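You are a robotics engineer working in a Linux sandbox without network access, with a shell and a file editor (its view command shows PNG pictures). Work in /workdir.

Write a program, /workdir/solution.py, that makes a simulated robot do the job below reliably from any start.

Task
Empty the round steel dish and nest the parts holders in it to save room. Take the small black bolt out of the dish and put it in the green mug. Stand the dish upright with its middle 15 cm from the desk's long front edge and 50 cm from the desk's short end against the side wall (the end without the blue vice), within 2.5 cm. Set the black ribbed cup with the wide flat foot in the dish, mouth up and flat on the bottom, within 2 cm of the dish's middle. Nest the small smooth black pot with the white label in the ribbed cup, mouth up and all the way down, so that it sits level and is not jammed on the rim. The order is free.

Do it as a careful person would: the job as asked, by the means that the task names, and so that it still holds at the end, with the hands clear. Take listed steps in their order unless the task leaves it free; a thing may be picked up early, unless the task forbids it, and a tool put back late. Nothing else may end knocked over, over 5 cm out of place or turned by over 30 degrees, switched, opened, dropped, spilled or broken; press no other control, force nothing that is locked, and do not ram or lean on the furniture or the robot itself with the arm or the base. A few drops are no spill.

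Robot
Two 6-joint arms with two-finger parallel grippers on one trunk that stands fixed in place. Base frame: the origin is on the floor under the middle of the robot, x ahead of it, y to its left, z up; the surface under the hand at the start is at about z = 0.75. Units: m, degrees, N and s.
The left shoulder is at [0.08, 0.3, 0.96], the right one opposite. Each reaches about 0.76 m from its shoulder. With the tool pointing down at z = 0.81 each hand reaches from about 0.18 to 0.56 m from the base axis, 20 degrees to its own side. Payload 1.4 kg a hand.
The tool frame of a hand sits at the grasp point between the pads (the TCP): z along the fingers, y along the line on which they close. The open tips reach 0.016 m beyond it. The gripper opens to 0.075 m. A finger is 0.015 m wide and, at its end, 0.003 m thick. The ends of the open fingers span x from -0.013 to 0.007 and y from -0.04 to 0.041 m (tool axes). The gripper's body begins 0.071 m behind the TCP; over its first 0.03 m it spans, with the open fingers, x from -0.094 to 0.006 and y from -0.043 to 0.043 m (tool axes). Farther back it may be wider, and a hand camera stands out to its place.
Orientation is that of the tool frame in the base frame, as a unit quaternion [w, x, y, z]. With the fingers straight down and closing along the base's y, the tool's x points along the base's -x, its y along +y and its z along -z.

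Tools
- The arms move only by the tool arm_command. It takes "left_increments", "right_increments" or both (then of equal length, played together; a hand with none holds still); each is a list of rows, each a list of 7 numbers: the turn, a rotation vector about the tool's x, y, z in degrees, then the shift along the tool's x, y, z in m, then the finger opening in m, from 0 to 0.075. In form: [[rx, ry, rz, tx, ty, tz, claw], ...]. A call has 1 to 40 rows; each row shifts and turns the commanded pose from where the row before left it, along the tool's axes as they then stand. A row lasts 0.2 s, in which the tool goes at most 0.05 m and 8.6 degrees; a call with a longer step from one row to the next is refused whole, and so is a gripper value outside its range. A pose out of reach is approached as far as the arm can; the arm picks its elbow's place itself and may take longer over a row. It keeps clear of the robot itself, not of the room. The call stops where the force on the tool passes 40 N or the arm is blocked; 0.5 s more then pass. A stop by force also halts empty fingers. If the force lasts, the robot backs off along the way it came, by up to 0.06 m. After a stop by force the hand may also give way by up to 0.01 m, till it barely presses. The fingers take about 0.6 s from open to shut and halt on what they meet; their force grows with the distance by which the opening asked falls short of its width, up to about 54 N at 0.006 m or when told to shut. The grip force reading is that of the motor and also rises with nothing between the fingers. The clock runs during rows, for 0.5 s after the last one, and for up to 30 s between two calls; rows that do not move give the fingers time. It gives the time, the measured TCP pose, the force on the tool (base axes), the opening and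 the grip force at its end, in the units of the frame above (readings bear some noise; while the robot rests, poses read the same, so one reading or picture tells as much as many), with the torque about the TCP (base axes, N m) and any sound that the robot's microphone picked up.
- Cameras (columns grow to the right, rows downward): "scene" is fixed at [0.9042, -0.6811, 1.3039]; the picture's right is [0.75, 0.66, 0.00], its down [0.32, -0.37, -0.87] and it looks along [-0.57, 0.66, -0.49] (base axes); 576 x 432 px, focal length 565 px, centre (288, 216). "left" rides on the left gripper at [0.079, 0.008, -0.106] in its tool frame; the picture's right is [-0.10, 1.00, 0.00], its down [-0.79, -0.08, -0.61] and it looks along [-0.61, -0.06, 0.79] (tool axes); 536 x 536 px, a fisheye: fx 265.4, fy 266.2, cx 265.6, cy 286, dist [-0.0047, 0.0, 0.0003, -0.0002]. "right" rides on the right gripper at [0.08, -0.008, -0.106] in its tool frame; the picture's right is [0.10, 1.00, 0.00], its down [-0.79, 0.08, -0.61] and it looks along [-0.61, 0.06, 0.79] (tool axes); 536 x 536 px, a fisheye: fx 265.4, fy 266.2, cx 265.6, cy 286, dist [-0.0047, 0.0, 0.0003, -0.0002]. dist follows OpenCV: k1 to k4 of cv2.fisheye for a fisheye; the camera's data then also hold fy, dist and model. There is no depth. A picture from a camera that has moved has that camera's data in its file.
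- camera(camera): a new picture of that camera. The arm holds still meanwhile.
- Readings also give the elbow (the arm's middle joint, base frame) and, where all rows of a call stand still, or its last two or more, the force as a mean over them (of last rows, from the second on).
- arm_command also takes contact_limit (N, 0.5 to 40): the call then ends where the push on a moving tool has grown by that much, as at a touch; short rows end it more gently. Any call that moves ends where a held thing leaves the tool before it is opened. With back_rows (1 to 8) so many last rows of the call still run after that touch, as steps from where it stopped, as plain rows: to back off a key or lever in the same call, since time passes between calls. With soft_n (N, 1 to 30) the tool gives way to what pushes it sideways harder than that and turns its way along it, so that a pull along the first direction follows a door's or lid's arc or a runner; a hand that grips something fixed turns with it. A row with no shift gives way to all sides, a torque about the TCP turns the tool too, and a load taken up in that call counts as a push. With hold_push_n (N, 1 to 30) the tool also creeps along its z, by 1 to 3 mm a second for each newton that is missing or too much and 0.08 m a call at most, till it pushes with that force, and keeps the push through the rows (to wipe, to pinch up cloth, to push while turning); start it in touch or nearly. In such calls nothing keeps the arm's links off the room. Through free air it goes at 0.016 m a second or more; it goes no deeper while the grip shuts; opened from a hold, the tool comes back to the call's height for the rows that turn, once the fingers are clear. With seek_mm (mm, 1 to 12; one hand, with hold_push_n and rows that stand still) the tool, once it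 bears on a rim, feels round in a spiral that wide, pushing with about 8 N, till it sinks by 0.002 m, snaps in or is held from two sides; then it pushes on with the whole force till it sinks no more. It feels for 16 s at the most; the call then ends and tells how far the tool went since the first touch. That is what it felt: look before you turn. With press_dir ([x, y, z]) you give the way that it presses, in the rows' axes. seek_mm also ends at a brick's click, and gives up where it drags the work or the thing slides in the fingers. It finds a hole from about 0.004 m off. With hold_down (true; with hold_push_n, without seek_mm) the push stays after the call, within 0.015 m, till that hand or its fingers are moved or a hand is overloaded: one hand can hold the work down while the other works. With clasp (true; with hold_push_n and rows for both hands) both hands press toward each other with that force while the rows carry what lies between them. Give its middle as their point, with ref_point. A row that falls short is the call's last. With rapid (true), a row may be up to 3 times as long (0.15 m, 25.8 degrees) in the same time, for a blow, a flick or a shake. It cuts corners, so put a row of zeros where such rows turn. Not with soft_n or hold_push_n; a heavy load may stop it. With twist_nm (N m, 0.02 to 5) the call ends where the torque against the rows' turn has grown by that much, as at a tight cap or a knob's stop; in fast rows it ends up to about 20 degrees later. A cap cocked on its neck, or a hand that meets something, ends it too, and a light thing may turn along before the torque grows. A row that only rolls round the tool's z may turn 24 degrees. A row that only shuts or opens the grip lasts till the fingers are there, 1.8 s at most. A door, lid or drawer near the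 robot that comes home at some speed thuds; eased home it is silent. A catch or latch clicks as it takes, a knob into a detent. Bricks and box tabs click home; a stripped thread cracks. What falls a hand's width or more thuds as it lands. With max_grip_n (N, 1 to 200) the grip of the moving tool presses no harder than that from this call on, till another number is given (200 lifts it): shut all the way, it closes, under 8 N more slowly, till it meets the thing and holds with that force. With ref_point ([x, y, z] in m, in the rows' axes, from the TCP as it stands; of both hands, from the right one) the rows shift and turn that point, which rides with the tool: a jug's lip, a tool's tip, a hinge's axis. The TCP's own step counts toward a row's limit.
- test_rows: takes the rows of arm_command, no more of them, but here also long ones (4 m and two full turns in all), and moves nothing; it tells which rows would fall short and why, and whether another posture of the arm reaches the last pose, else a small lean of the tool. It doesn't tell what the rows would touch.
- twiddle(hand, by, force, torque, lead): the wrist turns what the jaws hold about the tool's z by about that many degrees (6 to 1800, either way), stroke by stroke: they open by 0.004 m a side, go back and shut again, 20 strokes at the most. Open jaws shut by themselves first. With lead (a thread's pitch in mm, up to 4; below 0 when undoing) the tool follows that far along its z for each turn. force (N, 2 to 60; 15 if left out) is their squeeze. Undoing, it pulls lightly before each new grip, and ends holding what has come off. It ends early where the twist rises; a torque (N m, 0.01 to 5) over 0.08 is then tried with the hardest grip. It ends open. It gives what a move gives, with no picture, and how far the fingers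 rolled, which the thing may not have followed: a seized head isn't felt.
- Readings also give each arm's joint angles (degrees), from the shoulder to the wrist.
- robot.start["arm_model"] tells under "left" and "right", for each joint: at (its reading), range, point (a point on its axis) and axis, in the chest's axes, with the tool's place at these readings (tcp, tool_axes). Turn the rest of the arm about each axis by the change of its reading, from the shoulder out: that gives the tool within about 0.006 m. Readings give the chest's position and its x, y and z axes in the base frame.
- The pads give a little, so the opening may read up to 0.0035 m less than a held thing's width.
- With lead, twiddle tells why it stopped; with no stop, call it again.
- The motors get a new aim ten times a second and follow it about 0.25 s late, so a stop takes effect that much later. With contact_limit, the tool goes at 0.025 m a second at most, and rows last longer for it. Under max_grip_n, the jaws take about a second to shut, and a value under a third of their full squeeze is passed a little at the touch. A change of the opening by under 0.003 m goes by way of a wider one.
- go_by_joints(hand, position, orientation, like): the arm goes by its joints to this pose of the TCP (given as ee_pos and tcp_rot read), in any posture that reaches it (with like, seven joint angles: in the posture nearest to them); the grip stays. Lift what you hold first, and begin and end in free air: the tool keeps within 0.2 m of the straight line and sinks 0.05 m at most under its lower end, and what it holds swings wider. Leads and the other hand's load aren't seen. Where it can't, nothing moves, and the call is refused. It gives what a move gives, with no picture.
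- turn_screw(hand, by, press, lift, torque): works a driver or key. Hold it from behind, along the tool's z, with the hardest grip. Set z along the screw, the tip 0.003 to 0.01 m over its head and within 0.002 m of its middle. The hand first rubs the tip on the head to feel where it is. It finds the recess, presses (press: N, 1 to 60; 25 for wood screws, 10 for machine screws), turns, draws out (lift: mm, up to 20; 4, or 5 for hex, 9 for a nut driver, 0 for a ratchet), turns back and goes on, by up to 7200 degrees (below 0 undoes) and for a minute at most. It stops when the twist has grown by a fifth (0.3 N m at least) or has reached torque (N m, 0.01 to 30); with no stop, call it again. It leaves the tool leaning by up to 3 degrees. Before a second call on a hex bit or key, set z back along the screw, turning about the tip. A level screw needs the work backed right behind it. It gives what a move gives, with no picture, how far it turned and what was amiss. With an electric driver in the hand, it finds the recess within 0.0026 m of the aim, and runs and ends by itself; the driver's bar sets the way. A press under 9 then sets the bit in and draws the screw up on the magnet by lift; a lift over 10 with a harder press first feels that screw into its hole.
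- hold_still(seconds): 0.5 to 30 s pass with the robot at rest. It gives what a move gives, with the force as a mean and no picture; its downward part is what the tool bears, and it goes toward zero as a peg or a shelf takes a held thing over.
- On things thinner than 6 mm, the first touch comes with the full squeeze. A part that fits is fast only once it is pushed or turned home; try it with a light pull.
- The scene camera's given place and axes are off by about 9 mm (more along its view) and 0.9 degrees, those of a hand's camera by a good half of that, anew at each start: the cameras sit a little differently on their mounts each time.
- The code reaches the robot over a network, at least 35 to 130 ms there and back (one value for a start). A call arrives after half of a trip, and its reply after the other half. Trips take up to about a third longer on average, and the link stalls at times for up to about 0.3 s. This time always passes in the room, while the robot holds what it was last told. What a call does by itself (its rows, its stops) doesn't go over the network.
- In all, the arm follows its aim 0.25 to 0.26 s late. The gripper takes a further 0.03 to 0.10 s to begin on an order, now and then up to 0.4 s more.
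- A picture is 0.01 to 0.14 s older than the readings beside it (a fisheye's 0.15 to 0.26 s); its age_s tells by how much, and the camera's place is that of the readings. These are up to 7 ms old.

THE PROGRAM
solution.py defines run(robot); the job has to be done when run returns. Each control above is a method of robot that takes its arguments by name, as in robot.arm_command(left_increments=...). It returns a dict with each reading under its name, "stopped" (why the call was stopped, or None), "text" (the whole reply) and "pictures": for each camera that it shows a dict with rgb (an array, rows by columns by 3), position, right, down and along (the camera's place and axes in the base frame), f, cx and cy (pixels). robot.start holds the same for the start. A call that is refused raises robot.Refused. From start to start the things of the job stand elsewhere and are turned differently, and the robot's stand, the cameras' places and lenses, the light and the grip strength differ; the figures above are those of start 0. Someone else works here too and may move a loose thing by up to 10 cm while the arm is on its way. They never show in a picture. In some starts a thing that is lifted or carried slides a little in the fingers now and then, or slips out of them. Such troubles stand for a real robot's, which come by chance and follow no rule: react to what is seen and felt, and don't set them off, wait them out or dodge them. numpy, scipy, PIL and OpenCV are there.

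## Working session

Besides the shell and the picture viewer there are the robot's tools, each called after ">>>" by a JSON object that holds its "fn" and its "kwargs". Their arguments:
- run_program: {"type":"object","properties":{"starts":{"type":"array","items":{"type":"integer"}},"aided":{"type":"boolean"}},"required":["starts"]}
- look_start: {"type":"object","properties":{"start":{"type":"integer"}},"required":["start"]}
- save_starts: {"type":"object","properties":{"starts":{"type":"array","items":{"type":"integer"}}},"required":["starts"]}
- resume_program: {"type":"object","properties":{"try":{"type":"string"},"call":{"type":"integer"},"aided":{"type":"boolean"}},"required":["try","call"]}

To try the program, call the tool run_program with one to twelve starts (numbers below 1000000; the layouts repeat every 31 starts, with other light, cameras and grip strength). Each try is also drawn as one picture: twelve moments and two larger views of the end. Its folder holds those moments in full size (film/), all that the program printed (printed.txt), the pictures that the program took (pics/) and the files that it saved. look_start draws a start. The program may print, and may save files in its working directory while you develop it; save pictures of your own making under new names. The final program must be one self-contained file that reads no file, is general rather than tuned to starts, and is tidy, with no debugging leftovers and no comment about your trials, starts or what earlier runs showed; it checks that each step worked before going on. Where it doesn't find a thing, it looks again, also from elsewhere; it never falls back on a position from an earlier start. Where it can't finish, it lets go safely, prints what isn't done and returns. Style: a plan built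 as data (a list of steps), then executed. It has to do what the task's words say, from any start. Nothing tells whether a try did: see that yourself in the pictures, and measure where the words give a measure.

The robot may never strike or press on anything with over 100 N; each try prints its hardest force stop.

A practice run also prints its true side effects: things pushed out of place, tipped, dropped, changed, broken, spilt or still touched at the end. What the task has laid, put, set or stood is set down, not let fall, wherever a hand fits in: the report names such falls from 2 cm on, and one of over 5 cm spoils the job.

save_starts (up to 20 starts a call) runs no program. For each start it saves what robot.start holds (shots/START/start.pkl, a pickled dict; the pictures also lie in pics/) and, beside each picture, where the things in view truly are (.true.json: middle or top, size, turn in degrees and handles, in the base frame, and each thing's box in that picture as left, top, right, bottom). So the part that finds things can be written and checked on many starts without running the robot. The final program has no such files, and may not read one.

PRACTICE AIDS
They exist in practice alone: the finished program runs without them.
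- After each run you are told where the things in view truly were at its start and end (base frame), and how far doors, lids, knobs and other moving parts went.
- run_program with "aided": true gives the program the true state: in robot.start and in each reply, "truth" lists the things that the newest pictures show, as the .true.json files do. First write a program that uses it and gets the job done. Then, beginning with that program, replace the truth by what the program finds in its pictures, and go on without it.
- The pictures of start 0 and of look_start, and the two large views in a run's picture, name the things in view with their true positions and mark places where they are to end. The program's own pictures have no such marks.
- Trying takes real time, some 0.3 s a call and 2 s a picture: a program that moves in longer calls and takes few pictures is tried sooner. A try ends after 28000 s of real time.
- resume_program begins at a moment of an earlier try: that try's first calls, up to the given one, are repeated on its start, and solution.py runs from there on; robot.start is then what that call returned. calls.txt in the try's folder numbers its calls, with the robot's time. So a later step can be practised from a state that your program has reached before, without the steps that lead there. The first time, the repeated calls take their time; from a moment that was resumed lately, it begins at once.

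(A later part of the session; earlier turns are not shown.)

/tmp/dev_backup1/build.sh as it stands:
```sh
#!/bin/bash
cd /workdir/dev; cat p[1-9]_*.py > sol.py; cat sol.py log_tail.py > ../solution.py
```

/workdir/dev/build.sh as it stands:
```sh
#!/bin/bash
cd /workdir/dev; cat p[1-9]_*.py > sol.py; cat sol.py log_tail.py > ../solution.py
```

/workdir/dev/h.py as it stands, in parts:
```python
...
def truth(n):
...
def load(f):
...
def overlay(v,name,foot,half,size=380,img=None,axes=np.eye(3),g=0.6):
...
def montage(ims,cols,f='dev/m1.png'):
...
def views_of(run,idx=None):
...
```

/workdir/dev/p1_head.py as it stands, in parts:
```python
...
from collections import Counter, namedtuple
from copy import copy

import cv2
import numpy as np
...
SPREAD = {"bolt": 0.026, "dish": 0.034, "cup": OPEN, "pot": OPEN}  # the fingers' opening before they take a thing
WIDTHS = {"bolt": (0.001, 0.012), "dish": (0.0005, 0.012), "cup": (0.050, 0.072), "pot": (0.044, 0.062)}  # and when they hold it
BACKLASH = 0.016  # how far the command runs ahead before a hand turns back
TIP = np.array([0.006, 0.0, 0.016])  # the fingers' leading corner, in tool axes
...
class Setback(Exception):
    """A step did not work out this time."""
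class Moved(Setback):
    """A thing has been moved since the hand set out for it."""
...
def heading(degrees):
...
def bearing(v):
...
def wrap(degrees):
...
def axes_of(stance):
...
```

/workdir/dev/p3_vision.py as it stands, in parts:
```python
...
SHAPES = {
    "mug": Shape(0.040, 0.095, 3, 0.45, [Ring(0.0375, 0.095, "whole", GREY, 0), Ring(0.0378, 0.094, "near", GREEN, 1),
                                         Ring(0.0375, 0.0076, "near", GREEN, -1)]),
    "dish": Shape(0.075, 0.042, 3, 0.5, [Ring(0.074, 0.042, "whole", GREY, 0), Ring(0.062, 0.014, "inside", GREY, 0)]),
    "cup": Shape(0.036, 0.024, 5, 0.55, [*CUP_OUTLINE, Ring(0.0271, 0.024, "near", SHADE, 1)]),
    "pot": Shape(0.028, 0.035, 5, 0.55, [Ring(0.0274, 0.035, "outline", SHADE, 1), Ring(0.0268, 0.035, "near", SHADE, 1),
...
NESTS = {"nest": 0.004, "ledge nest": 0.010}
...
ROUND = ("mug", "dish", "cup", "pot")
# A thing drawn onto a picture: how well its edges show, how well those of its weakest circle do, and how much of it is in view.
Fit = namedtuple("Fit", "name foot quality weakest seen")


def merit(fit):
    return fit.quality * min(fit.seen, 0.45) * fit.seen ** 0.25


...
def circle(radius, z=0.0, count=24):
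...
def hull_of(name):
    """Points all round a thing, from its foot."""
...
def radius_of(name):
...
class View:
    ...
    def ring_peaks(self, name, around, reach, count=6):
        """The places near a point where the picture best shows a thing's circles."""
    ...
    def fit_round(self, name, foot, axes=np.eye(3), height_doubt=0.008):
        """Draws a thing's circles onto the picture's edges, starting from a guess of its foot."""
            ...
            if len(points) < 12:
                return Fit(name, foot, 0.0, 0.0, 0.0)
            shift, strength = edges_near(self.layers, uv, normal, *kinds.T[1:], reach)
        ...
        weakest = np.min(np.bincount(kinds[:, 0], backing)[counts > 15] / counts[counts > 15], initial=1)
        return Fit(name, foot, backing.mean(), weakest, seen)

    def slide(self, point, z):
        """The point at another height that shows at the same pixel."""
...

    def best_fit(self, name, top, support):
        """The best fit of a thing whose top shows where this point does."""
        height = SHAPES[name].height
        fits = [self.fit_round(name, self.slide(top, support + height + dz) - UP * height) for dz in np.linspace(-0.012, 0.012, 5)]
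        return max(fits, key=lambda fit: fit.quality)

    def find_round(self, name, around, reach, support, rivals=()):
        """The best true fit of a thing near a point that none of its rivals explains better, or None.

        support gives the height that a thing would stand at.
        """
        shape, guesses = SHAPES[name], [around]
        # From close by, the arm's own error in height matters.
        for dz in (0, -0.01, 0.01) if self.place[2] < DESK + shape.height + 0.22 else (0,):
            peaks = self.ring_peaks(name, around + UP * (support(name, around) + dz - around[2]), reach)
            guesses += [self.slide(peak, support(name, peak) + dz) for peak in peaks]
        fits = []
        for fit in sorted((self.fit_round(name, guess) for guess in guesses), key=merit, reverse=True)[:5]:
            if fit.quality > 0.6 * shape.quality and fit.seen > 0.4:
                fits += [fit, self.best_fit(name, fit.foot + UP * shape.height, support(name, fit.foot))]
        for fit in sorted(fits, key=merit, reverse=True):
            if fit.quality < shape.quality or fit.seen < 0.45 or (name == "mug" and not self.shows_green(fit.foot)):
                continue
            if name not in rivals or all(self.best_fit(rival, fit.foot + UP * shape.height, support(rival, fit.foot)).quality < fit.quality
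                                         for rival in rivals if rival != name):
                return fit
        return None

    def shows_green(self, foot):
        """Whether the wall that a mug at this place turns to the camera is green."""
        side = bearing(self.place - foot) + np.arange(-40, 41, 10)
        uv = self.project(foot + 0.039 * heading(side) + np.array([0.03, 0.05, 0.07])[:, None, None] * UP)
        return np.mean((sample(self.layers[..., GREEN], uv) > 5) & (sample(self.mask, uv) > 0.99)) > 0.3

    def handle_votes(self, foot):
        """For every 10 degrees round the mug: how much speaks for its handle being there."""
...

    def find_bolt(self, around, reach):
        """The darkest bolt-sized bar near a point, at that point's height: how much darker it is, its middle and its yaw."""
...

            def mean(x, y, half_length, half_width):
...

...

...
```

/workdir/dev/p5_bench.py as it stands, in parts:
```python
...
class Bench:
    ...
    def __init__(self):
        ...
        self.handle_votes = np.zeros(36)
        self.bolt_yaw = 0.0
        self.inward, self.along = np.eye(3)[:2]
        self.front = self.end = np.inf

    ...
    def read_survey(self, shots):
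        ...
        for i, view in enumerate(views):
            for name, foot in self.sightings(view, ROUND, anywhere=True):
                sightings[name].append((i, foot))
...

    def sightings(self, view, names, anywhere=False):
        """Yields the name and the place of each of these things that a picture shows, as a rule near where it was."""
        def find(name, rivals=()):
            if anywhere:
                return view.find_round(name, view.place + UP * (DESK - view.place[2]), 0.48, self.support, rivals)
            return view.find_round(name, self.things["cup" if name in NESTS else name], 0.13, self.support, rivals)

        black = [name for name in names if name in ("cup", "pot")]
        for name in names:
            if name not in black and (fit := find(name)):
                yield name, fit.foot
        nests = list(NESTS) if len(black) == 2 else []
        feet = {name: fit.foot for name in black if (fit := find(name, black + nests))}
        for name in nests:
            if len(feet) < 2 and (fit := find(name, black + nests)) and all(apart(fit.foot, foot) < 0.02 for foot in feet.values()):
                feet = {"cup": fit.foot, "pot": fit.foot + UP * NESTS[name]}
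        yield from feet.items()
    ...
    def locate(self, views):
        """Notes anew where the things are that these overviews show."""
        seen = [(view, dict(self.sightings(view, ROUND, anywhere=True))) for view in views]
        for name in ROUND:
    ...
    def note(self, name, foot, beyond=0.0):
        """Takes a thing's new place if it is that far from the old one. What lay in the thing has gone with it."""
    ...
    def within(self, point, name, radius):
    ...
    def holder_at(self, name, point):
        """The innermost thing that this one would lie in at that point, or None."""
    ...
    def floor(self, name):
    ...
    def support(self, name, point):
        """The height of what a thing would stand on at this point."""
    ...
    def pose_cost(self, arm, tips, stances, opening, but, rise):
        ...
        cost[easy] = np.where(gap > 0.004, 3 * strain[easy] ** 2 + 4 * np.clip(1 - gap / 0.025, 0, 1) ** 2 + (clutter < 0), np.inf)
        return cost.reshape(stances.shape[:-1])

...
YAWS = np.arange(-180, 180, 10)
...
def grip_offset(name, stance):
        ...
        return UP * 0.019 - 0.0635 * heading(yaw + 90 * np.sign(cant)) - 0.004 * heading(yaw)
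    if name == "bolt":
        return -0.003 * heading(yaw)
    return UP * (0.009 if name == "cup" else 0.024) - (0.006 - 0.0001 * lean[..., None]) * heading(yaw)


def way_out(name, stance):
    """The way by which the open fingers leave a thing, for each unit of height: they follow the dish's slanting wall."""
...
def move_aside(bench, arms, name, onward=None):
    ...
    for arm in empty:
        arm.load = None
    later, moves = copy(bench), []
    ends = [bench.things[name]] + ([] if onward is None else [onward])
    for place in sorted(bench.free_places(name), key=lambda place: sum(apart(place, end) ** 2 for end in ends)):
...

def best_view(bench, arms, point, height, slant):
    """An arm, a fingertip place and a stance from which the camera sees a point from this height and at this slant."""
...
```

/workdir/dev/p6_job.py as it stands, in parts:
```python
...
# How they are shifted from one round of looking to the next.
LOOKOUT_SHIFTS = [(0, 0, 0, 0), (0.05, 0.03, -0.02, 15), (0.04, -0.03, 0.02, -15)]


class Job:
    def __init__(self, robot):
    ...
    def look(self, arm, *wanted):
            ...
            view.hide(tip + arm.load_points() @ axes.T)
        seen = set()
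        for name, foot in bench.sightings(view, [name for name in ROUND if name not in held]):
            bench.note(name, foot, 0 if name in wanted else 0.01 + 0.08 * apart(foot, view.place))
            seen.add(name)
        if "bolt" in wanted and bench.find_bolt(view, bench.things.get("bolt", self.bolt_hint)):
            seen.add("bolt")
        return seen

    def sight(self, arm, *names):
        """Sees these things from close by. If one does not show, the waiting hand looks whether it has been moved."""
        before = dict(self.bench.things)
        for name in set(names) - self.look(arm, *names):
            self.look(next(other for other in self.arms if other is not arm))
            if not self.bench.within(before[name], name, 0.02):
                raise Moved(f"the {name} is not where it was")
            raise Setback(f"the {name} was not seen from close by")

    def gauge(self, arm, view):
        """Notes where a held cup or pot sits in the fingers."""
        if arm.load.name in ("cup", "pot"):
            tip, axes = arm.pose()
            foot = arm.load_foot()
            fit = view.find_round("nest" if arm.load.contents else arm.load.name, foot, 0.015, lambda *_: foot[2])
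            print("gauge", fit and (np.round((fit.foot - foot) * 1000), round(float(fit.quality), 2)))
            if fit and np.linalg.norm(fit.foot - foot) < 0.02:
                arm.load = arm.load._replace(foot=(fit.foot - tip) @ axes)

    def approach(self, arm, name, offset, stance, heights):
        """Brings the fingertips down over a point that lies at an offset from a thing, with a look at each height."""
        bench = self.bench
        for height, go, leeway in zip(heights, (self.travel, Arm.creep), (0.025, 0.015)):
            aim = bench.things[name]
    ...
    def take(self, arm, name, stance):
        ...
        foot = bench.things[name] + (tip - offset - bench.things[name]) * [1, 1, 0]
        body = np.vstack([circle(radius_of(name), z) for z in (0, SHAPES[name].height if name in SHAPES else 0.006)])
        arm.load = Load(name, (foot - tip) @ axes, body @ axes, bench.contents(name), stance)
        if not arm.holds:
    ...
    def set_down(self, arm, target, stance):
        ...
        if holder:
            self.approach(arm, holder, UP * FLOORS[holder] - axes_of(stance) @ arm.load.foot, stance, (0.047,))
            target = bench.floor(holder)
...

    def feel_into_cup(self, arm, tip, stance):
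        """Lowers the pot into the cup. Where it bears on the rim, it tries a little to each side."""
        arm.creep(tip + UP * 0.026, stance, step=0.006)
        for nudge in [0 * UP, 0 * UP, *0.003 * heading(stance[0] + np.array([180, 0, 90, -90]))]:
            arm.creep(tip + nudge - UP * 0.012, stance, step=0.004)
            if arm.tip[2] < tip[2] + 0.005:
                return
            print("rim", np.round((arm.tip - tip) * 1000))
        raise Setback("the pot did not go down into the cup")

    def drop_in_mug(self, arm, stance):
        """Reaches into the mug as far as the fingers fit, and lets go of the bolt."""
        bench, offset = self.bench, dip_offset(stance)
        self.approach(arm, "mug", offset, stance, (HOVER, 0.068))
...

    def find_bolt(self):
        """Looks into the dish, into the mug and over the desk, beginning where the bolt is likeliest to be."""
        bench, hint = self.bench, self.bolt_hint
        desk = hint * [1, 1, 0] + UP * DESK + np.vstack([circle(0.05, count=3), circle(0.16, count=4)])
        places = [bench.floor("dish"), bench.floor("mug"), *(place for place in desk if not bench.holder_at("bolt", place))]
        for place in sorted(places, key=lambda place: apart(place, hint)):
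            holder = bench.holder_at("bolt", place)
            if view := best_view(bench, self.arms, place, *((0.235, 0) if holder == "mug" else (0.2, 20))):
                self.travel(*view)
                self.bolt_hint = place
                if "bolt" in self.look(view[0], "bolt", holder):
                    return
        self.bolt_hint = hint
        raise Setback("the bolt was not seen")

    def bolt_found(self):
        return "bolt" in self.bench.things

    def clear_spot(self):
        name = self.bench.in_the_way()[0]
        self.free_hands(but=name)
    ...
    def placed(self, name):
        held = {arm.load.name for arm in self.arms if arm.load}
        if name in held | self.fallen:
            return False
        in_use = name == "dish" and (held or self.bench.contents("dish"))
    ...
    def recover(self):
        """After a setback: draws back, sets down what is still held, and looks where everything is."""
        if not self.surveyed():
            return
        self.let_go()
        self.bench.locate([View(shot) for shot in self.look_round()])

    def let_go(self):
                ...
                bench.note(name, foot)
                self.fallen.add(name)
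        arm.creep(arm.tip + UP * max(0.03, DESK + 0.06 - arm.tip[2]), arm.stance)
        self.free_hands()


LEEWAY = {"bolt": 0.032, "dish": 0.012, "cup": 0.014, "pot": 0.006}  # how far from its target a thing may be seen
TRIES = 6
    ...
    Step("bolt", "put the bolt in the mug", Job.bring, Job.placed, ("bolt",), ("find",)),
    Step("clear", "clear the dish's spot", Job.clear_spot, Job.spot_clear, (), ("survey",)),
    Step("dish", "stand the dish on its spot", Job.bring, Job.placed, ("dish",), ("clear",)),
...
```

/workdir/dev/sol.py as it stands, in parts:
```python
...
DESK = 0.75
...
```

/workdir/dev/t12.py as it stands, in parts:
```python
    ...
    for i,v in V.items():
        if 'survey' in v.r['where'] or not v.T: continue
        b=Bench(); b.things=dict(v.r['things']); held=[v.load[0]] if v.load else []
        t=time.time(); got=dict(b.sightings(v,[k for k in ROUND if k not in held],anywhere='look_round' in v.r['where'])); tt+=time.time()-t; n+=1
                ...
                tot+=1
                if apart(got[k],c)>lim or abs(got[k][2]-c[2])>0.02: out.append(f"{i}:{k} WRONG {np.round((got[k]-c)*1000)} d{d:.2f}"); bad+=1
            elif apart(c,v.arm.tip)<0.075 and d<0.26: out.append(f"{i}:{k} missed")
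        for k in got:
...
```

```bash
cd /workdir && python3 - <<'EOF'
s=open('dev/p3_vision.py').read()
s=s.replace('''    return fit.quality * min(fit.seen, 0.45) * fit.seen ** 0.25''','''    return (fit.quality + fit.weakest / 2) * min(fit.seen, 0.45) * fit.seen ** 0.25''')
a=s.index("    def best_fit("); b=s.index("    def shows_green")
s=s[:a]+'''    def best_fit(self, name, top, support):
        """The best fit of a thing whose top shows where this point does."""
        height, errors = SHAPES[name].height, (-0.012, -0.006, 0, 0.006, 0.012) if self.close_to(name) else (-0.006, 0, 0.006)
        return max((self.fit_round(name, self.slide(top, support + height + dz) - UP * height) for dz in errors), key=merit)

    def close_to(self, name):
        """Whether the camera is so low over a thing that the arm's own error in height matters."""
        return self.place[2] < DESK + SHAPES[name].height + 0.22

    def find_round(self, name, around, reach, support, rivals=()):
        """The true fits near a point of a thing, and of its rivals in the same places.

        support gives the height that a thing would stand at.
        """
        shape, guesses, fits = SHAPES[name], [around], []
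        for dz in (0, -0.01, 0.01) if self.close_to(name) else (0,):
            peaks = self.ring_peaks(name, around + UP * (support(name, around) + dz - around[2]), reach)
            guesses += [self.slide(peak, support(name, peak) + dz) for peak in peaks]
        for fit in sorted((self.fit_round(name, guess) for guess in guesses), key=merit, reverse=True)[:8]:
            if fit.quality > 0.6 * shape.quality and fit.seen > 0.4 and all(apart(fit.foot, other.foot) > 0.004 for other in fits):
                top = fit.foot + UP * shape.height
                fits += [fit, *(self.best_fit(other, top, support(other, fit.foot)) for other in {name, *rivals})]
        return [fit for fit in fits if self.is_true(fit)]

    def is_true(self, fit):
        if fit.quality < SHAPES[fit.name].quality or fit.seen < 0.45:
            return False
        return self.shows_green(fit.foot) if fit.name == "mug" else fit.name not in NESTS or fit.weakest > 0.3

    def overlap(self, one, other):
        """Whether two fits are drawn onto the same part of the picture."""
        a, b = (fit.foot + UP * SHAPES[fit.name].height for fit in (one, other))
        return apart(self.slide(a, b[2]), b) < 0.035

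'''+s[b:]
open('dev/p3_vision.py','w').write(s)
s=open('dev/p5_bench.py').read()
a=s.index("    def sightings("); b=s.index("    def find_bolt")
s=s[:a]+'''    def sightings(self, view, names, anywhere=False):
        """The places of those of these things that a picture shows, as a rule near where they were."""
        black = [name for name in names if name in ("cup", "pot")]
        black += NESTS if len(black) == 2 else []
        fits, taken, feet = [], [], {}
        for name in names:
            around, reach = (view.place + UP * (DESK - view.place[2]), 0.48) if anywhere else (self.things[name], 0.13)
            fits += view.find_round(name, around, reach, self.support, black if name in black else ())
        for fit in sorted(fits, key=merit, reverse=True):
            parts = {"cup": fit.foot, "pot": fit.foot + UP * NESTS[fit.name]} if fit.name in NESTS else {fit.name: fit.foot}
            if not parts.keys() & feet and not (fit.name in black and any(view.overlap(fit, other) for other in taken)):
                feet.update(parts)
                taken += [fit] if fit.name in black else []
        return feet

'''+s[b:]
s=s.replace("for name, foot in self.sightings(view, ROUND, anywhere=True):","for name, foot in self.sightings(view, ROUND, anywhere=True).items():")
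s=s.replace("dict(self.sightings(view, ROUND, anywhere=True))","self.sightings(view, ROUND, anywhere=True)")
open('dev/p5_bench.py','w').write(s)
s=open('dev/t12.py').read()
s=s.replace("if 'survey' in v.r['where'] or not v.T: continue","if not v.T: continue").replace("b.things=dict(v.r['things'])","b.things={} if 'survey' in v.r['where'] else dict(v.r['things'])").replace("if apart(got[k],c)>lim or abs(got[k][2]-c[2])>0.02","if apart(got[k],c)>lim+(d>.45)*.04 or abs(got[k][2]-c[2])>0.025")
s=s.replace("elif apart(c,v.arm.tip)<0.075 and d<0.26","elif apart(c,v.arm.tip)<0.075 and d<0.26 and not(k=='mug' and 'find_bolt' in v.r['where'])")
open('dev/t12.py','w').write(s)
EOF
dev/build.sh; python3 dev/t12.py runs/011_* runs/012_start{3,11} & python3 dev/t12.py runs/012_start{4,5,7,9}; wait
```

```text
runs/012_start4 13:pot WRONG [112. -58.  -6.] d0.52; 33:cup missed; 44:cup missed; 45:cup missed; 57:pot missed; 58:pot missed
runs/012_start5 
runs/012_start7 
runs/012_start9 
1 338 1.0052839968488625
runs/011_start0 14:mug missed; 39:cup missed; 40:cup missed
runs/011_start3 14:mug missed
runs/012_start3 30:pot WRONG [131. -65. -23.] d0.64; 34:pot WRONG [125. -81. -15.] d0.49; 41:pot WRONG [132. -63. -22.] d0.64; 52:pot WRONG [130. -65. -23.] d0.64; 63:pot WRONG [131. -64. -23.] d0.64; 67:pot WRONG [122. -83. -15.] d0.48; 74:pot WRONG [133. -77. -25.] d0.36; 80:cup missed; 91:dish WRONG [44. 10. 12.] d0.32; 92:cup missed; 105:cup missed; 106:cup missed; 106:pot missed
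runs/012_start11 7:pot WRONG [122. 130. -23.] d0.44
9 360 0.9250794160201253
```

```bash
cd /workdir && cat > dev/t18.py <<'EOF'
from h import *
ims=[]
for a in sys.argv[1:]:
    run,i=a.split(':'); i=int(i); v=views_of('runs/'+run,[i])[i]; b=Bench(); b.things=dict(v.r['things']); black=['cup','pot',*NESTS]
    F=[f for k in('cup','pot') for f in (v.find_round(k,v.place+UP*(DESK-v.place[2]),.48,b.support,black) if 'look_round' in v.r['where'] else v.find_round(k,b.things[k],.13,b.support,black))]; U=[]
    for f in sorted(F,key=merit,reverse=True):
        if not any(u.name==f.name and v.overlap(f,u) for u in U): U.append(f)
    on=lambda f:min((k for k in('cup','pot') if k in v.T),key=lambda k:apart(v.T[k],f.foot))
    print(a,' | '.join(f"{f.name} on {on(f)} dz{(f.foot-v.T[on(f)])[2]*1000:.0f} q{f.quality:.2f} w{f.weakest:.2f} s{f.seen:.2f}" for f in U))
    for f in U[:2]: ims.append(overlay(v,f.name,f.foot,18/np.linalg.norm(v.place-f.foot),size=310))
montage(ims,6)
EOF
python3 dev/t18.py 012_start4:13 012_start3:30 012_start3:34 012_start3:74 012_start11:7 012_start4:33
```

```text
012_start4:13 pot on cup dz-6 q0.65 w0.38 s0.76 | cup on cup dz5 q0.56 w0.56 s0.76
012_start3:30 pot on cup dz-23 q0.63 w0.56 s1.00 | cup on cup dz-15 q0.69 w0.37 s1.00
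012_start3:34 pot on cup dz-15 q0.69 w0.56 s1.00 | cup on cup dz-9 q0.73 w0.46 s1.00
012_start3:74 pot on cup dz-25 q0.79 w0.63 s0.67 | cup on cup dz-8 q0.76 w0.67 s0.59
012_start11:7 pot on cup dz-23 q0.76 w0.63 s1.00 | cup on cup dz-13 q0.75 w0.51 s1.00 | pot on pot dz-6 q0.58 w0.11 s1.00
012_start4:33 pot on cup dz1 q0.64 w0.47 s1.00 | ledge nest on cup dz-8 q0.59 w0.46 s1.00
```

View /workdir/dev/m1.png

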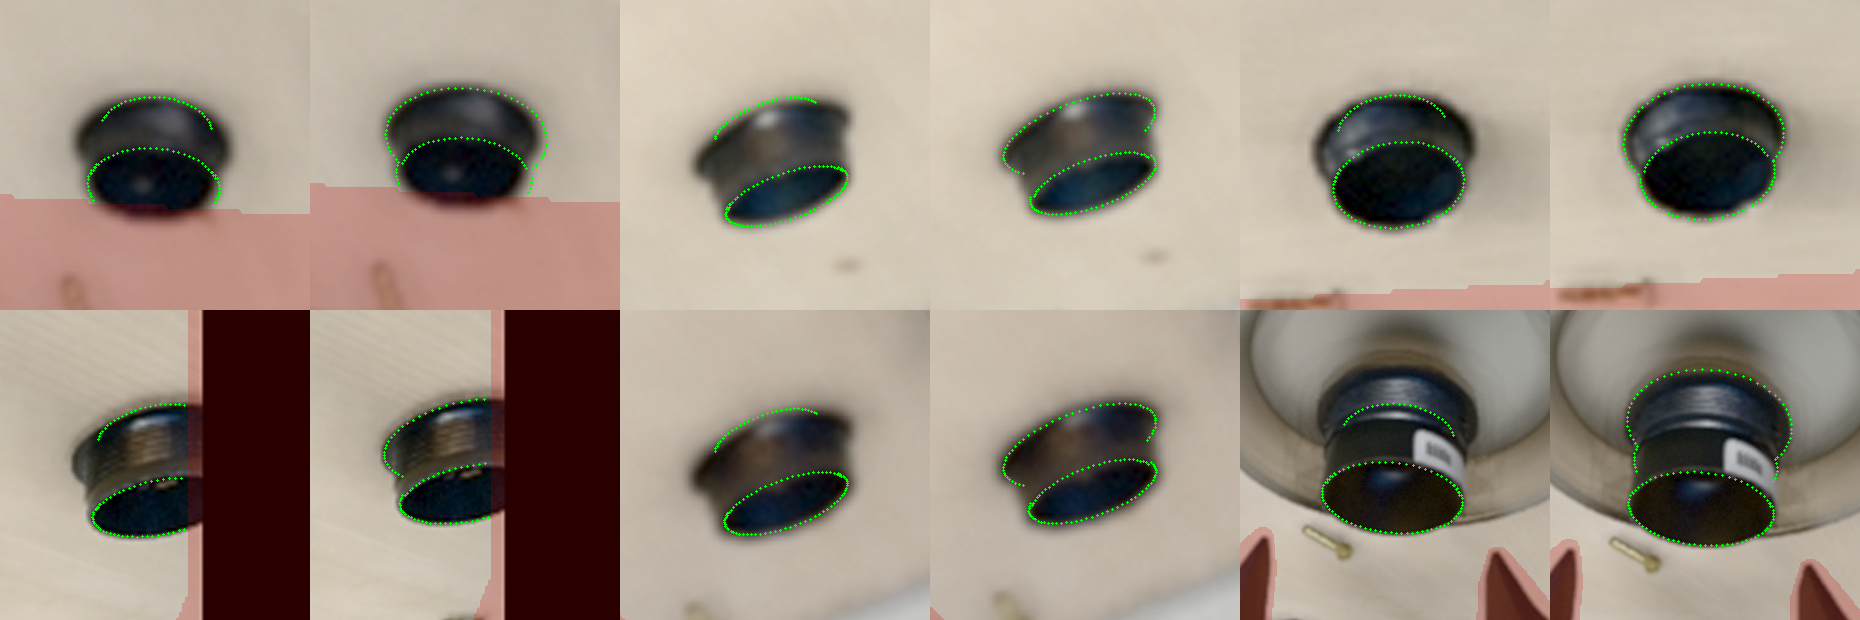

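```bash
cd /workdir && python3 - <<'EOF'
s=open('dev/p3_vision.py').read()
s=s.replace('''    return (fit.quality + fit.weakest / 2) * min(fit.seen, 0.45) * fit.seen ** 0.25''','''    return (fit.quality + fit.weakest / 2 - 0.4) * fit.length * (fit.seen > 0.4)''')
s=s.replace('''# A thing drawn onto a picture: how well its edges show, how well those of its weakest circle do, and how much of it is in view.
Fit = namedtuple("Fit", "name foot quality weakest seen")''','''# A thing drawn onto a picture: how well its edges show, how well those of its weakest circle do,
# and what share and what length of them is in view.
Fit = namedtuple("Fit", "name foot quality weakest seen length")''')
s=s.replace("return Fit(name, foot, 0.0, 0.0, 0.0)","return Fit(name, foot, 0.0, 0.0, 0.0, 0.0)")
s=s.replace("backing.mean(), weakest, seen)","backing.mean(), weakest, seen, apart(points, 0).sum() * 2 * np.pi / 72)")
s=s.replace("fit.name not in NESTS or fit.weakest > 0.3","fit.name in (\"dish\", \"pot\") or fit.weakest > 0.28")
open('dev/p3_vision.py','w').write(s)
EOF
dev/build.sh; python3 dev/t12.py runs/011_* runs/012_start{3,11} & python3 dev/t12.py runs/012_start{4,5,7,9}; wait
```

```text
runs/012_start4 5:pot WRONG [110. -60.  -6.] d0.55; 44:cup missed; 45:cup missed; 57:pot missed; 58:pot missed
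runs/012_start5 
runs/012_start7 
runs/012_start9 
1 340 0.9932127554799609
runs/011_start0 14:mug missed; 39:cup missed; 40:cup missed
runs/011_start3 14:mug missed
runs/012_start3 19:pot WRONG [129. -68. -22.] d0.64; 80:cup missed; 92:cup missed; 105:cup missed; 106:cup missed; 106:pot missed
runs/012_start11 
1 360 0.9648589132018902
```

```bash
cd /workdir && python3 - <<'EOF'
s=open('dev/p3_vision.py').read()
s=s.replace('''    def is_true(self, fit):''','''    def fit_held(self, name, foot, axes):
        """The best fit of a thing that may have slid and swung between the fingers, and the thing's axes."""
        across = self.tool[:, 1]
        fits = []
        for ahead, rise, swing in box_corners((-0.006, 0, 0.006), (-0.012, -0.006, 0, 0.006), np.radians(np.arange(-15, 16, 3))):
            swung = turn(swing * across) @ axes
            guess = foot + ahead * np.cross(across, UP) + rise * UP + (axes - swung) @ UP * SHAPES[name].height / 2
            fits.append((self.fit_round(name, guess, swung), swung))
        return max(fits, key=lambda pair: pair[0].quality * (pair[0].seen > 0.4))

    def is_true(self, fit):''')
open('dev/p3_vision.py','w').write(s)
EOF
dev/build.sh; cat > dev/t19.py <<'EOF'
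from h import *
for run in sys.argv[1:]:
    o=[]
    for i,v in views_of(run).items():
        if not v.load or v.load[0] not in('cup','pot'): continue
        k=v.load[0]; v.mask=v.bare; tip,ax=v.arm.pose(); foot=tip+ax@v.load[2]
        f,A=v.fit_held(k,foot,np.eye(3)); sw=np.degrees(Rotation.from_matrix(A).as_rotvec()@v.tool[:,1])
        o.append(f"{i}{k[0]} true{v.tilt.get(k)} sw{sw:.0f} q{f.quality:.2f}/{v.fit_round(k,foot).quality:.2f} {np.round((f.foot-foot)*1000).astype(int).tolist()}")
    print(run,'; '.join(o))
EOF
python3 dev/t19.py runs/011_* runs/012_*
```

```text
runs/011_start0 25c true1 sw0 q0.89/0.89 [0, 0, -2]; 26c true0 sw0 q0.89/0.88 [2, -1, -2]; 27c true0 sw0 q0.76/0.76 [1, 0, -1]; 35p true1 sw0 q0.86/0.86 [-1, 0, -1]; 36p true1 sw0 q0.70/0.69 [3, -1, -2]; 37p true1 sw0 q0.63/0.62 [3, -1, -2]; 38p true1 sw0 q0.76/0.76 [3, -1, -2]; 39p true2 sw3 q0.58/0.49 [-8, 4, 7]; 40p true0 sw-3 q0.55/0.55 [7, -2, -4]
runs/011_start3 25c true0 sw0 q0.89/0.89 [2, 0, 0]
runs/012_start11 19c true1 sw0 q0.86/0.86 [2, 0, 1]; 20c true1 sw-3 q0.77/0.72 [2, -1, -1]; 24p true1 sw0 q0.81/0.80 [0, 0, 0]; 25p true1 sw0 q0.74/0.73 [1, -1, -1]
runs/012_start3 78c true1 sw0 q0.87/0.86 [1, 0, 0]; 79c true0 sw0 q0.87/0.87 [-1, 0, -4]; 91p true0 sw0 q0.76/0.75 [0, 0, 1]; 92p true1 sw0 q0.76/0.75 [1, 0, 0]; 104p true0 sw0 q0.81/0.80 [-3, -1, 0]; 105p true1 sw0 q0.71/0.71 [2, -1, -1]
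runs/012_start4 26c true1 sw0 q0.73/0.73 [-3, -1, 3]; 27c true0 sw0 q0.69/0.69 [-4, -1, 3]; 31p true0 sw0 q0.79/0.79 [-2, -1, 1]; 32p true1 sw0 q0.72/0.71 [0, 0, 0]; 44p true2 sw0 q0.70/0.70 [-4, 0, 3]; 45p true2 sw0 q0.72/0.72 [-1, 0, 0]; 57c true0 sw-3 q0.66/0.39 [9, 4, 9]; 58c true1 sw-3 q0.71/0.20 [12, 2, 3]
runs/012_start5 19c true8 sw-6 q0.48/0.33 [3, 0, -2]; 20c true8 sw-6 q0.50/0.38 [5, -3, -3]; 32c true0 sw0 q0.91/0.91 [-1, 0, 1]; 33c true0 sw0 q0.86/0.86 [0, 0, 0]; 47c true1 sw0 q0.86/0.85 [-1, 0, 0]; 48c true1 sw0 q0.81/0.81 [0, 0, 0]; 60c true1 sw0 q0.89/0.89 [0, 0, 0]; 61c true1 sw0 q0.86/0.85 [0, 0, 0]
runs/012_start7 19c true1 sw0 q0.84/0.84 [0, 0, 0]; 20c true1 sw0 q0.77/0.77 [1, -1, -1]; 24p true0 sw0 q0.77/0.77 [0, 0, 0]; 25p true1 sw0 q0.76/0.76 [1, -1, -1]
runs/012_start9 19c true0 sw0 q0.90/0.90 [1, 0, 0]; 20c true0 sw0 q0.88/0.88 [0, 0, 0]; 24p true0 sw0 q0.79/0.79 [-1, 0, 0]; 25p true0 sw0 q0.80/0.80 [1, 0, 0]
```

```bash
cd /workdir && python3 - <<'EOF'
s=open('dev/p3_vision.py').read()
a=s.index("    def fit_held("); b=s.index("    def is_true")
open('/tmp/fit_held.py','w').write(s[a:b]); s=s[:a]+s[b:]
open('dev/p3_vision.py','w').write(s)

s=open('dev/p1_head.py').read()
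s=s.replace('"cup": (0.050, 0.072)','"cup": (0.050, 0.062)')
open('dev/p1_head.py','w').write(s)

s=open('dev/p5_bench.py').read()
s=s.replace('(0.009 if name == "cup" else 0.024)','(0.012 if name == "cup" else 0.025)')
s=s.replace('''        self.bolt_yaw = 0.0
''','''        self.bolt_yaw = 0.0
        self.mishaps = []  # the arms, fingertip places and stances with which something went wrong
''')
s=s.replace('''        return cost.reshape(stances.shape[:-1])''','''        for other, tip, stance in self.mishaps:
            likeness = np.exp(-((wrap(stances.reshape(-1, 3) - stance) / (25, 12, 25)) ** 2).sum(1))
            cost += (other.side == arm.side) * (apart(tips, tip) < 0.06) * likeness
        return cost.reshape(stances.shape[:-1])''')
a=s.index("def best_view(")
s=s[:a]+'''def best_view(bench, arms, point, heights, slants):
    """An arm, a fingertip place and a stance from which the camera sees a point; the first height and slant are best."""
    stances, views = box_corners(YAWS, np.arange(-10, 31, 10), (0,)), []
    for arm, (i, height), (j, slant) in product(arms, enumerate(heights), enumerate(slants)):
        eyes = point + height * (UP - np.tan(np.radians(slant)) * heading(stances[:, 0]))
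        tips = eyes - axes_of(stances) @ (arm.camera_place - TIP)
        cost = bench.pose_cost(arm, tips, stances, arm.opening, [], 0) + ((stances[:, 1] + 25 - slant) / 30) ** 2 + i / 2 + j
        cost += abs(wrap(stances[:, 0] - bearing(point - arm.base))) / 80 + 0.7 * (apart(arm.tip, point) > 0.15)
        views.append((cost.min(), arm, tips[cost.argmin()], stances[cost.argmin()]))
    cost, *view = min(views, key=lambda view: view[0])
    return view if np.isfinite(cost) else None


'''
open('dev/p5_bench.py','w').write(s)
s=open('dev/p1_head.py').read()
s=s.replace("from copy import copy\n","from copy import copy\nfrom itertools import product\n")
open('dev/p1_head.py','w').write(s)

s=open('dev/p6_job.py').read()
s=s.replace('''        seen = set()
        for name, foot in bench.sightings(view, [name for name in ROUND if name not in held]):
            bench.note(name, foot, 0 if name in wanted else 0.01 + 0.08 * apart(foot, view.place))
            seen.add(name)
''','''        seen = set()
        for name, foot in bench.sightings(view, [name for name in ROUND if name not in held]).items():
            if np.linalg.norm(foot - view.place) < 0.48:
                bench.note(name, foot, 0 if name in wanted else 0.01 + 0.08 * apart(foot, view.place))
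                seen.add(name)
''')
a=s.index("    def sight("); b=s.index("    def approach(")
s=s[:a]+'''    def sight(self, arm, *names):
        """Sees these things from close by, if need be from higher up. Failing that, the waiting hand looks whether one has been moved."""
        before, missing = dict(self.bench.things), set(names) - self.look(arm, *names)
        if missing:
            arm.creep(arm.tip + UP * 0.035, arm.stance, step=0.02)
            missing -= self.look(arm, *missing)
        for name in missing:
            self.look(next(other for other in self.arms if other is not arm))
            if not self.bench.within(before[name], name, 0.02):
                raise Moved(f"the {name} is not where it was")
            raise Setback(f"the {name} was not seen from close by")

    def gauge(self, arm, view):
        """Notes where a held cup or pot sits in the fingers."""
        if arm.load.name in ("cup", "pot"):
            (tip, axes), foot = arm.pose(), arm.load_foot()
            fits = [fit for name in (NESTS if arm.load.contents else [arm.load.name])
                    for fit in view.find_round(name, foot, 0.015, lambda *_: foot[2]) if np.linalg.norm(fit.foot - foot) < 0.02]
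            print("gauge", fits and np.round((max(fits, key=merit).foot - foot) * 1000))
            if fits:
                arm.load = arm.load._replace(foot=(max(fits, key=merit).foot - tip) @ axes)

'''+s[b:]
s=s.replace('''        body = np.vstack([circle(radius_of(name), z) for z in (0, SHAPES[name].height if name in SHAPES else 0.006)])
        arm.load = Load(name, (foot - tip) @ axes, body @ axes,''','''        arm.load = Load(name, (foot - tip) @ axes, hull_of(name) @ axes,''')
s=s.replace("stance, (0.047,))","stance, (0.05,))")
a=s.index("    def feel_into_cup("); b=s.index("    def drop_in_mug(")
s=s[:a]+'''    def feel_into_cup(self, arm, tip, stance):
        """Lowers the pot into the cup and presses it home. Where it bears on the rim, it tries a little to each side."""
        arm.creep(tip + UP * 0.026, stance, step=0.006)
        for nudge in [0 * UP, 0 * UP, *0.003 * heading(stance[0] + np.array([180, 0, 90, -90]))]:
            arm.creep(tip + nudge - UP * 0.012, stance, step=0.004)
            print("rim", np.round((arm.tip - tip) * 1000))
            if tip[2] + 0.002 < arm.tip[2] < tip[2] + 0.013:
                arm.creep(arm.tip - UP * 0.02, stance, step=0.008, press=0.02)
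            if arm.tip[2] < tip[2] + 0.009:
                return
        raise Setback("the pot did not go down into the cup")

'''+s[b:]
a=s.index("    def find_bolt("); b=s.index("    def bolt_found(")
s=s[:a]+'''    def find_bolt(self):
        """Looks into the dish, into the mug and over the desk, beginning where the bolt is likeliest to be."""
        bench, hint = self.bench, self.bolt_hint
        left_in_mug = bench.holder_at("bolt", hint) == "mug" and "bolt" not in self.fallen
        desk = hint * [1, 1, 0] + UP * DESK + np.vstack([circle(0.05, count=3), circle(0.16, count=4)])
        places = [bench.floor("dish"), bench.floor("mug"), *(place for place in desk if not (left_in_mug or bench.holder_at("bolt", place)))]
        for place in sorted(places, key=lambda place: apart(place, hint)):
            holder = bench.holder_at("bolt", place)
            if view := best_view(bench, self.arms, place, *VIEWS["mug" if holder == "mug" else "open"]):
                self.travel(*view)
                self.bolt_hint = place
                if "bolt" in self.look(view[0], "bolt", holder):
                    return
        self.bolt_hint = hint
        if not left_in_mug:
            raise Setback("the bolt was not seen")
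        print("The bolt was let go inside the mug, but does not show in it.")
        bench.things["bolt"] = bench.floor("mug")

'''+s[b:]
s=s.replace('''LOOKOUT_SHIFTS = [(0, 0, 0, 0), (0.05, 0.03, -0.02, 15), (0.04, -0.03, 0.02, -15)]
''','''LOOKOUT_SHIFTS = [(0, 0, 0, 0), (0.05, 0.03, -0.02, 15), (0.04, -0.03, 0.02, -15)]
# The heights and the slants from which the camera looks for the bolt.
VIEWS = {"mug": ((0.235, 0.21), (0, 6, 12)), "open": ((0.2, 0.17), (20, 30, 40))}
''')
s=s.replace('''        arm.load = None
        self.lose_bolt(bench.floor("mug"))''','''        arm.load = None
        self.fallen.discard("bolt")
        self.lose_bolt(bench.floor("mug"))''')
s=s.replace('''            if name == "bolt":
                self.lose_bolt(foot)
            else:
                bench.note(name, foot)
                self.fallen.add(name)
''','''            self.fallen.add(name)
            if name == "bolt":
                self.lose_bolt(foot)
            else:
                bench.note(name, foot)
''')
s=s.replace('''        if name in held | self.fallen:
            return False''','''        if name in held | self.fallen - {"bolt"}:
            return False''')
s=s.replace('''        if not self.surveyed():
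            return
        self.let_go()''','''        if not self.surveyed():
            return
        if arm := self.busy:
            self.bench.mishaps.append((arm, arm.tip, arm.stance))
        self.let_go()''')
s=s.replace('''Job.spot_clear, (), ("survey",)),''','''Job.spot_clear, (), ("bolt",)),''')
open('dev/p6_job.py','w').write(s)
EOF
dev/build.sh; cat dev/t5.py
```

```text
from h import *
st,arms,shots=load('runs/008_start3/log.pkl'); A=list(arms.values())
def bench(T):
    b=Bench(); b.things={k:T[k].copy() for k in('dish','mug','cup','pot','bolt')}; b.inward=T['inward']; b.along=np.cross(UP,b.inward); b.front=T['goal']@b.inward-.15; b.end=T['goal']@b.along+.5
    b.handle_votes[int(round(bearing(T['handle'])/10))%36]=1; b.bolt_yaw=T['boltyaw']; return b
f=lambda m: 'NONE' if m is None else f"{m.arm.side[0]} {m.cost:.1f} {wrap(m.pick).astype(int)}>{m.place.astype(int)[0] if (m.pick[1:]==m.place[1:]).all() else m.place.astype(int)}"
if __name__=='__main__':
  for n in range(31):
    T=truth(n); b=bench(T); t0=time.time(); o=[f(direct_move(b,A,'bolt',b.floor('mug')))]; v=best_view(b,A,b.floor('mug'),0.235,0); o.append(str(v and v[2].astype(int))); b.things['bolt']=b.floor('mug'); o.append(f(direct_move(b,A,'dish',b.spot)))
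    b.things['dish']=b.spot; o.append(f(direct_move(b,A,'cup',b.spot+UP*.013))); b.things['cup']=b.spot+UP*.013; o.append(f(direct_move(b,A,'pot',b.spot+UP*.016)))
    print(n,' | '.join(o),'%.1f'%(time.time()-t0))
```

```bash
cd /workdir && cat > dev/t20.py <<'EOF'
from t5 import *
for n in range(31):
    T=truth(n); b=bench(T); o=[]
    for k,V in(('dish',VIEWS['open']),('mug',VIEWS['mug'])):
        v=best_view(b,A,b.floor(k),*V)
        if v: eye=v[1]+axes_of(v[2])@(v[0].camera_place-TIP)-b.floor(k)
        o.append('NONE' if not v else f"{v[0].side[0]} h{eye[2]*1000:.0f} s{np.degrees(np.arctan2(apart(eye,0),eye[2])):.0f}")
    print(n,*o,end=' | ')
EOF
python3 dev/t20.py
```

```text
0 r h200 s30 r h235 s0 | 1 r h200 s30 r h235 s0 | 2 r h200 s30 r h235 s0 | 3 r h200 s40 r h235 s0 | 4 r h200 s20 r h235 s0 | 5 r h200 s30 r h235 s0 | 6 r h200 s20 r h235 s0 | 7 r h200 s30 r h235 s0 | 8 r h200 s20 r h235 s0 | 9 r h200 s20 r h235 s0 | 10 r h200 s20 r h235 s0 | 11 r h200 s20 r h235 s0 | 12 r h200 s30 r h235 s0 | 13 r h200 s30 r h235 s0 | 14 r h200 s30 r h235 s0 | 15 r h200 s30 r h235 s0 | 16 r h200 s30 r h235 s0 | 17 r h200 s30 r h235 s0 | 18 r h200 s40 r h235 s0 | 19 r h200 s30 r h235 s0 | 20 r h200 s40 r h235 s0 | 21 r h200 s30 r h235 s0 | 22 r h200 s20 r h235 s0 | 23 r h200 s30 r h235 s0 | 24 r h200 s40 r h235 s0 | 25 r h200 s30 r h235 s0 | 26 r h200 s20 r h235 s0 | 27 r h200 s40 r h235 s0 | 28 r h200 s30 r h235 s0 | 29 r h200 s30 r h235 s0 | 30 r h200 s30 r h235 s0 | 
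```

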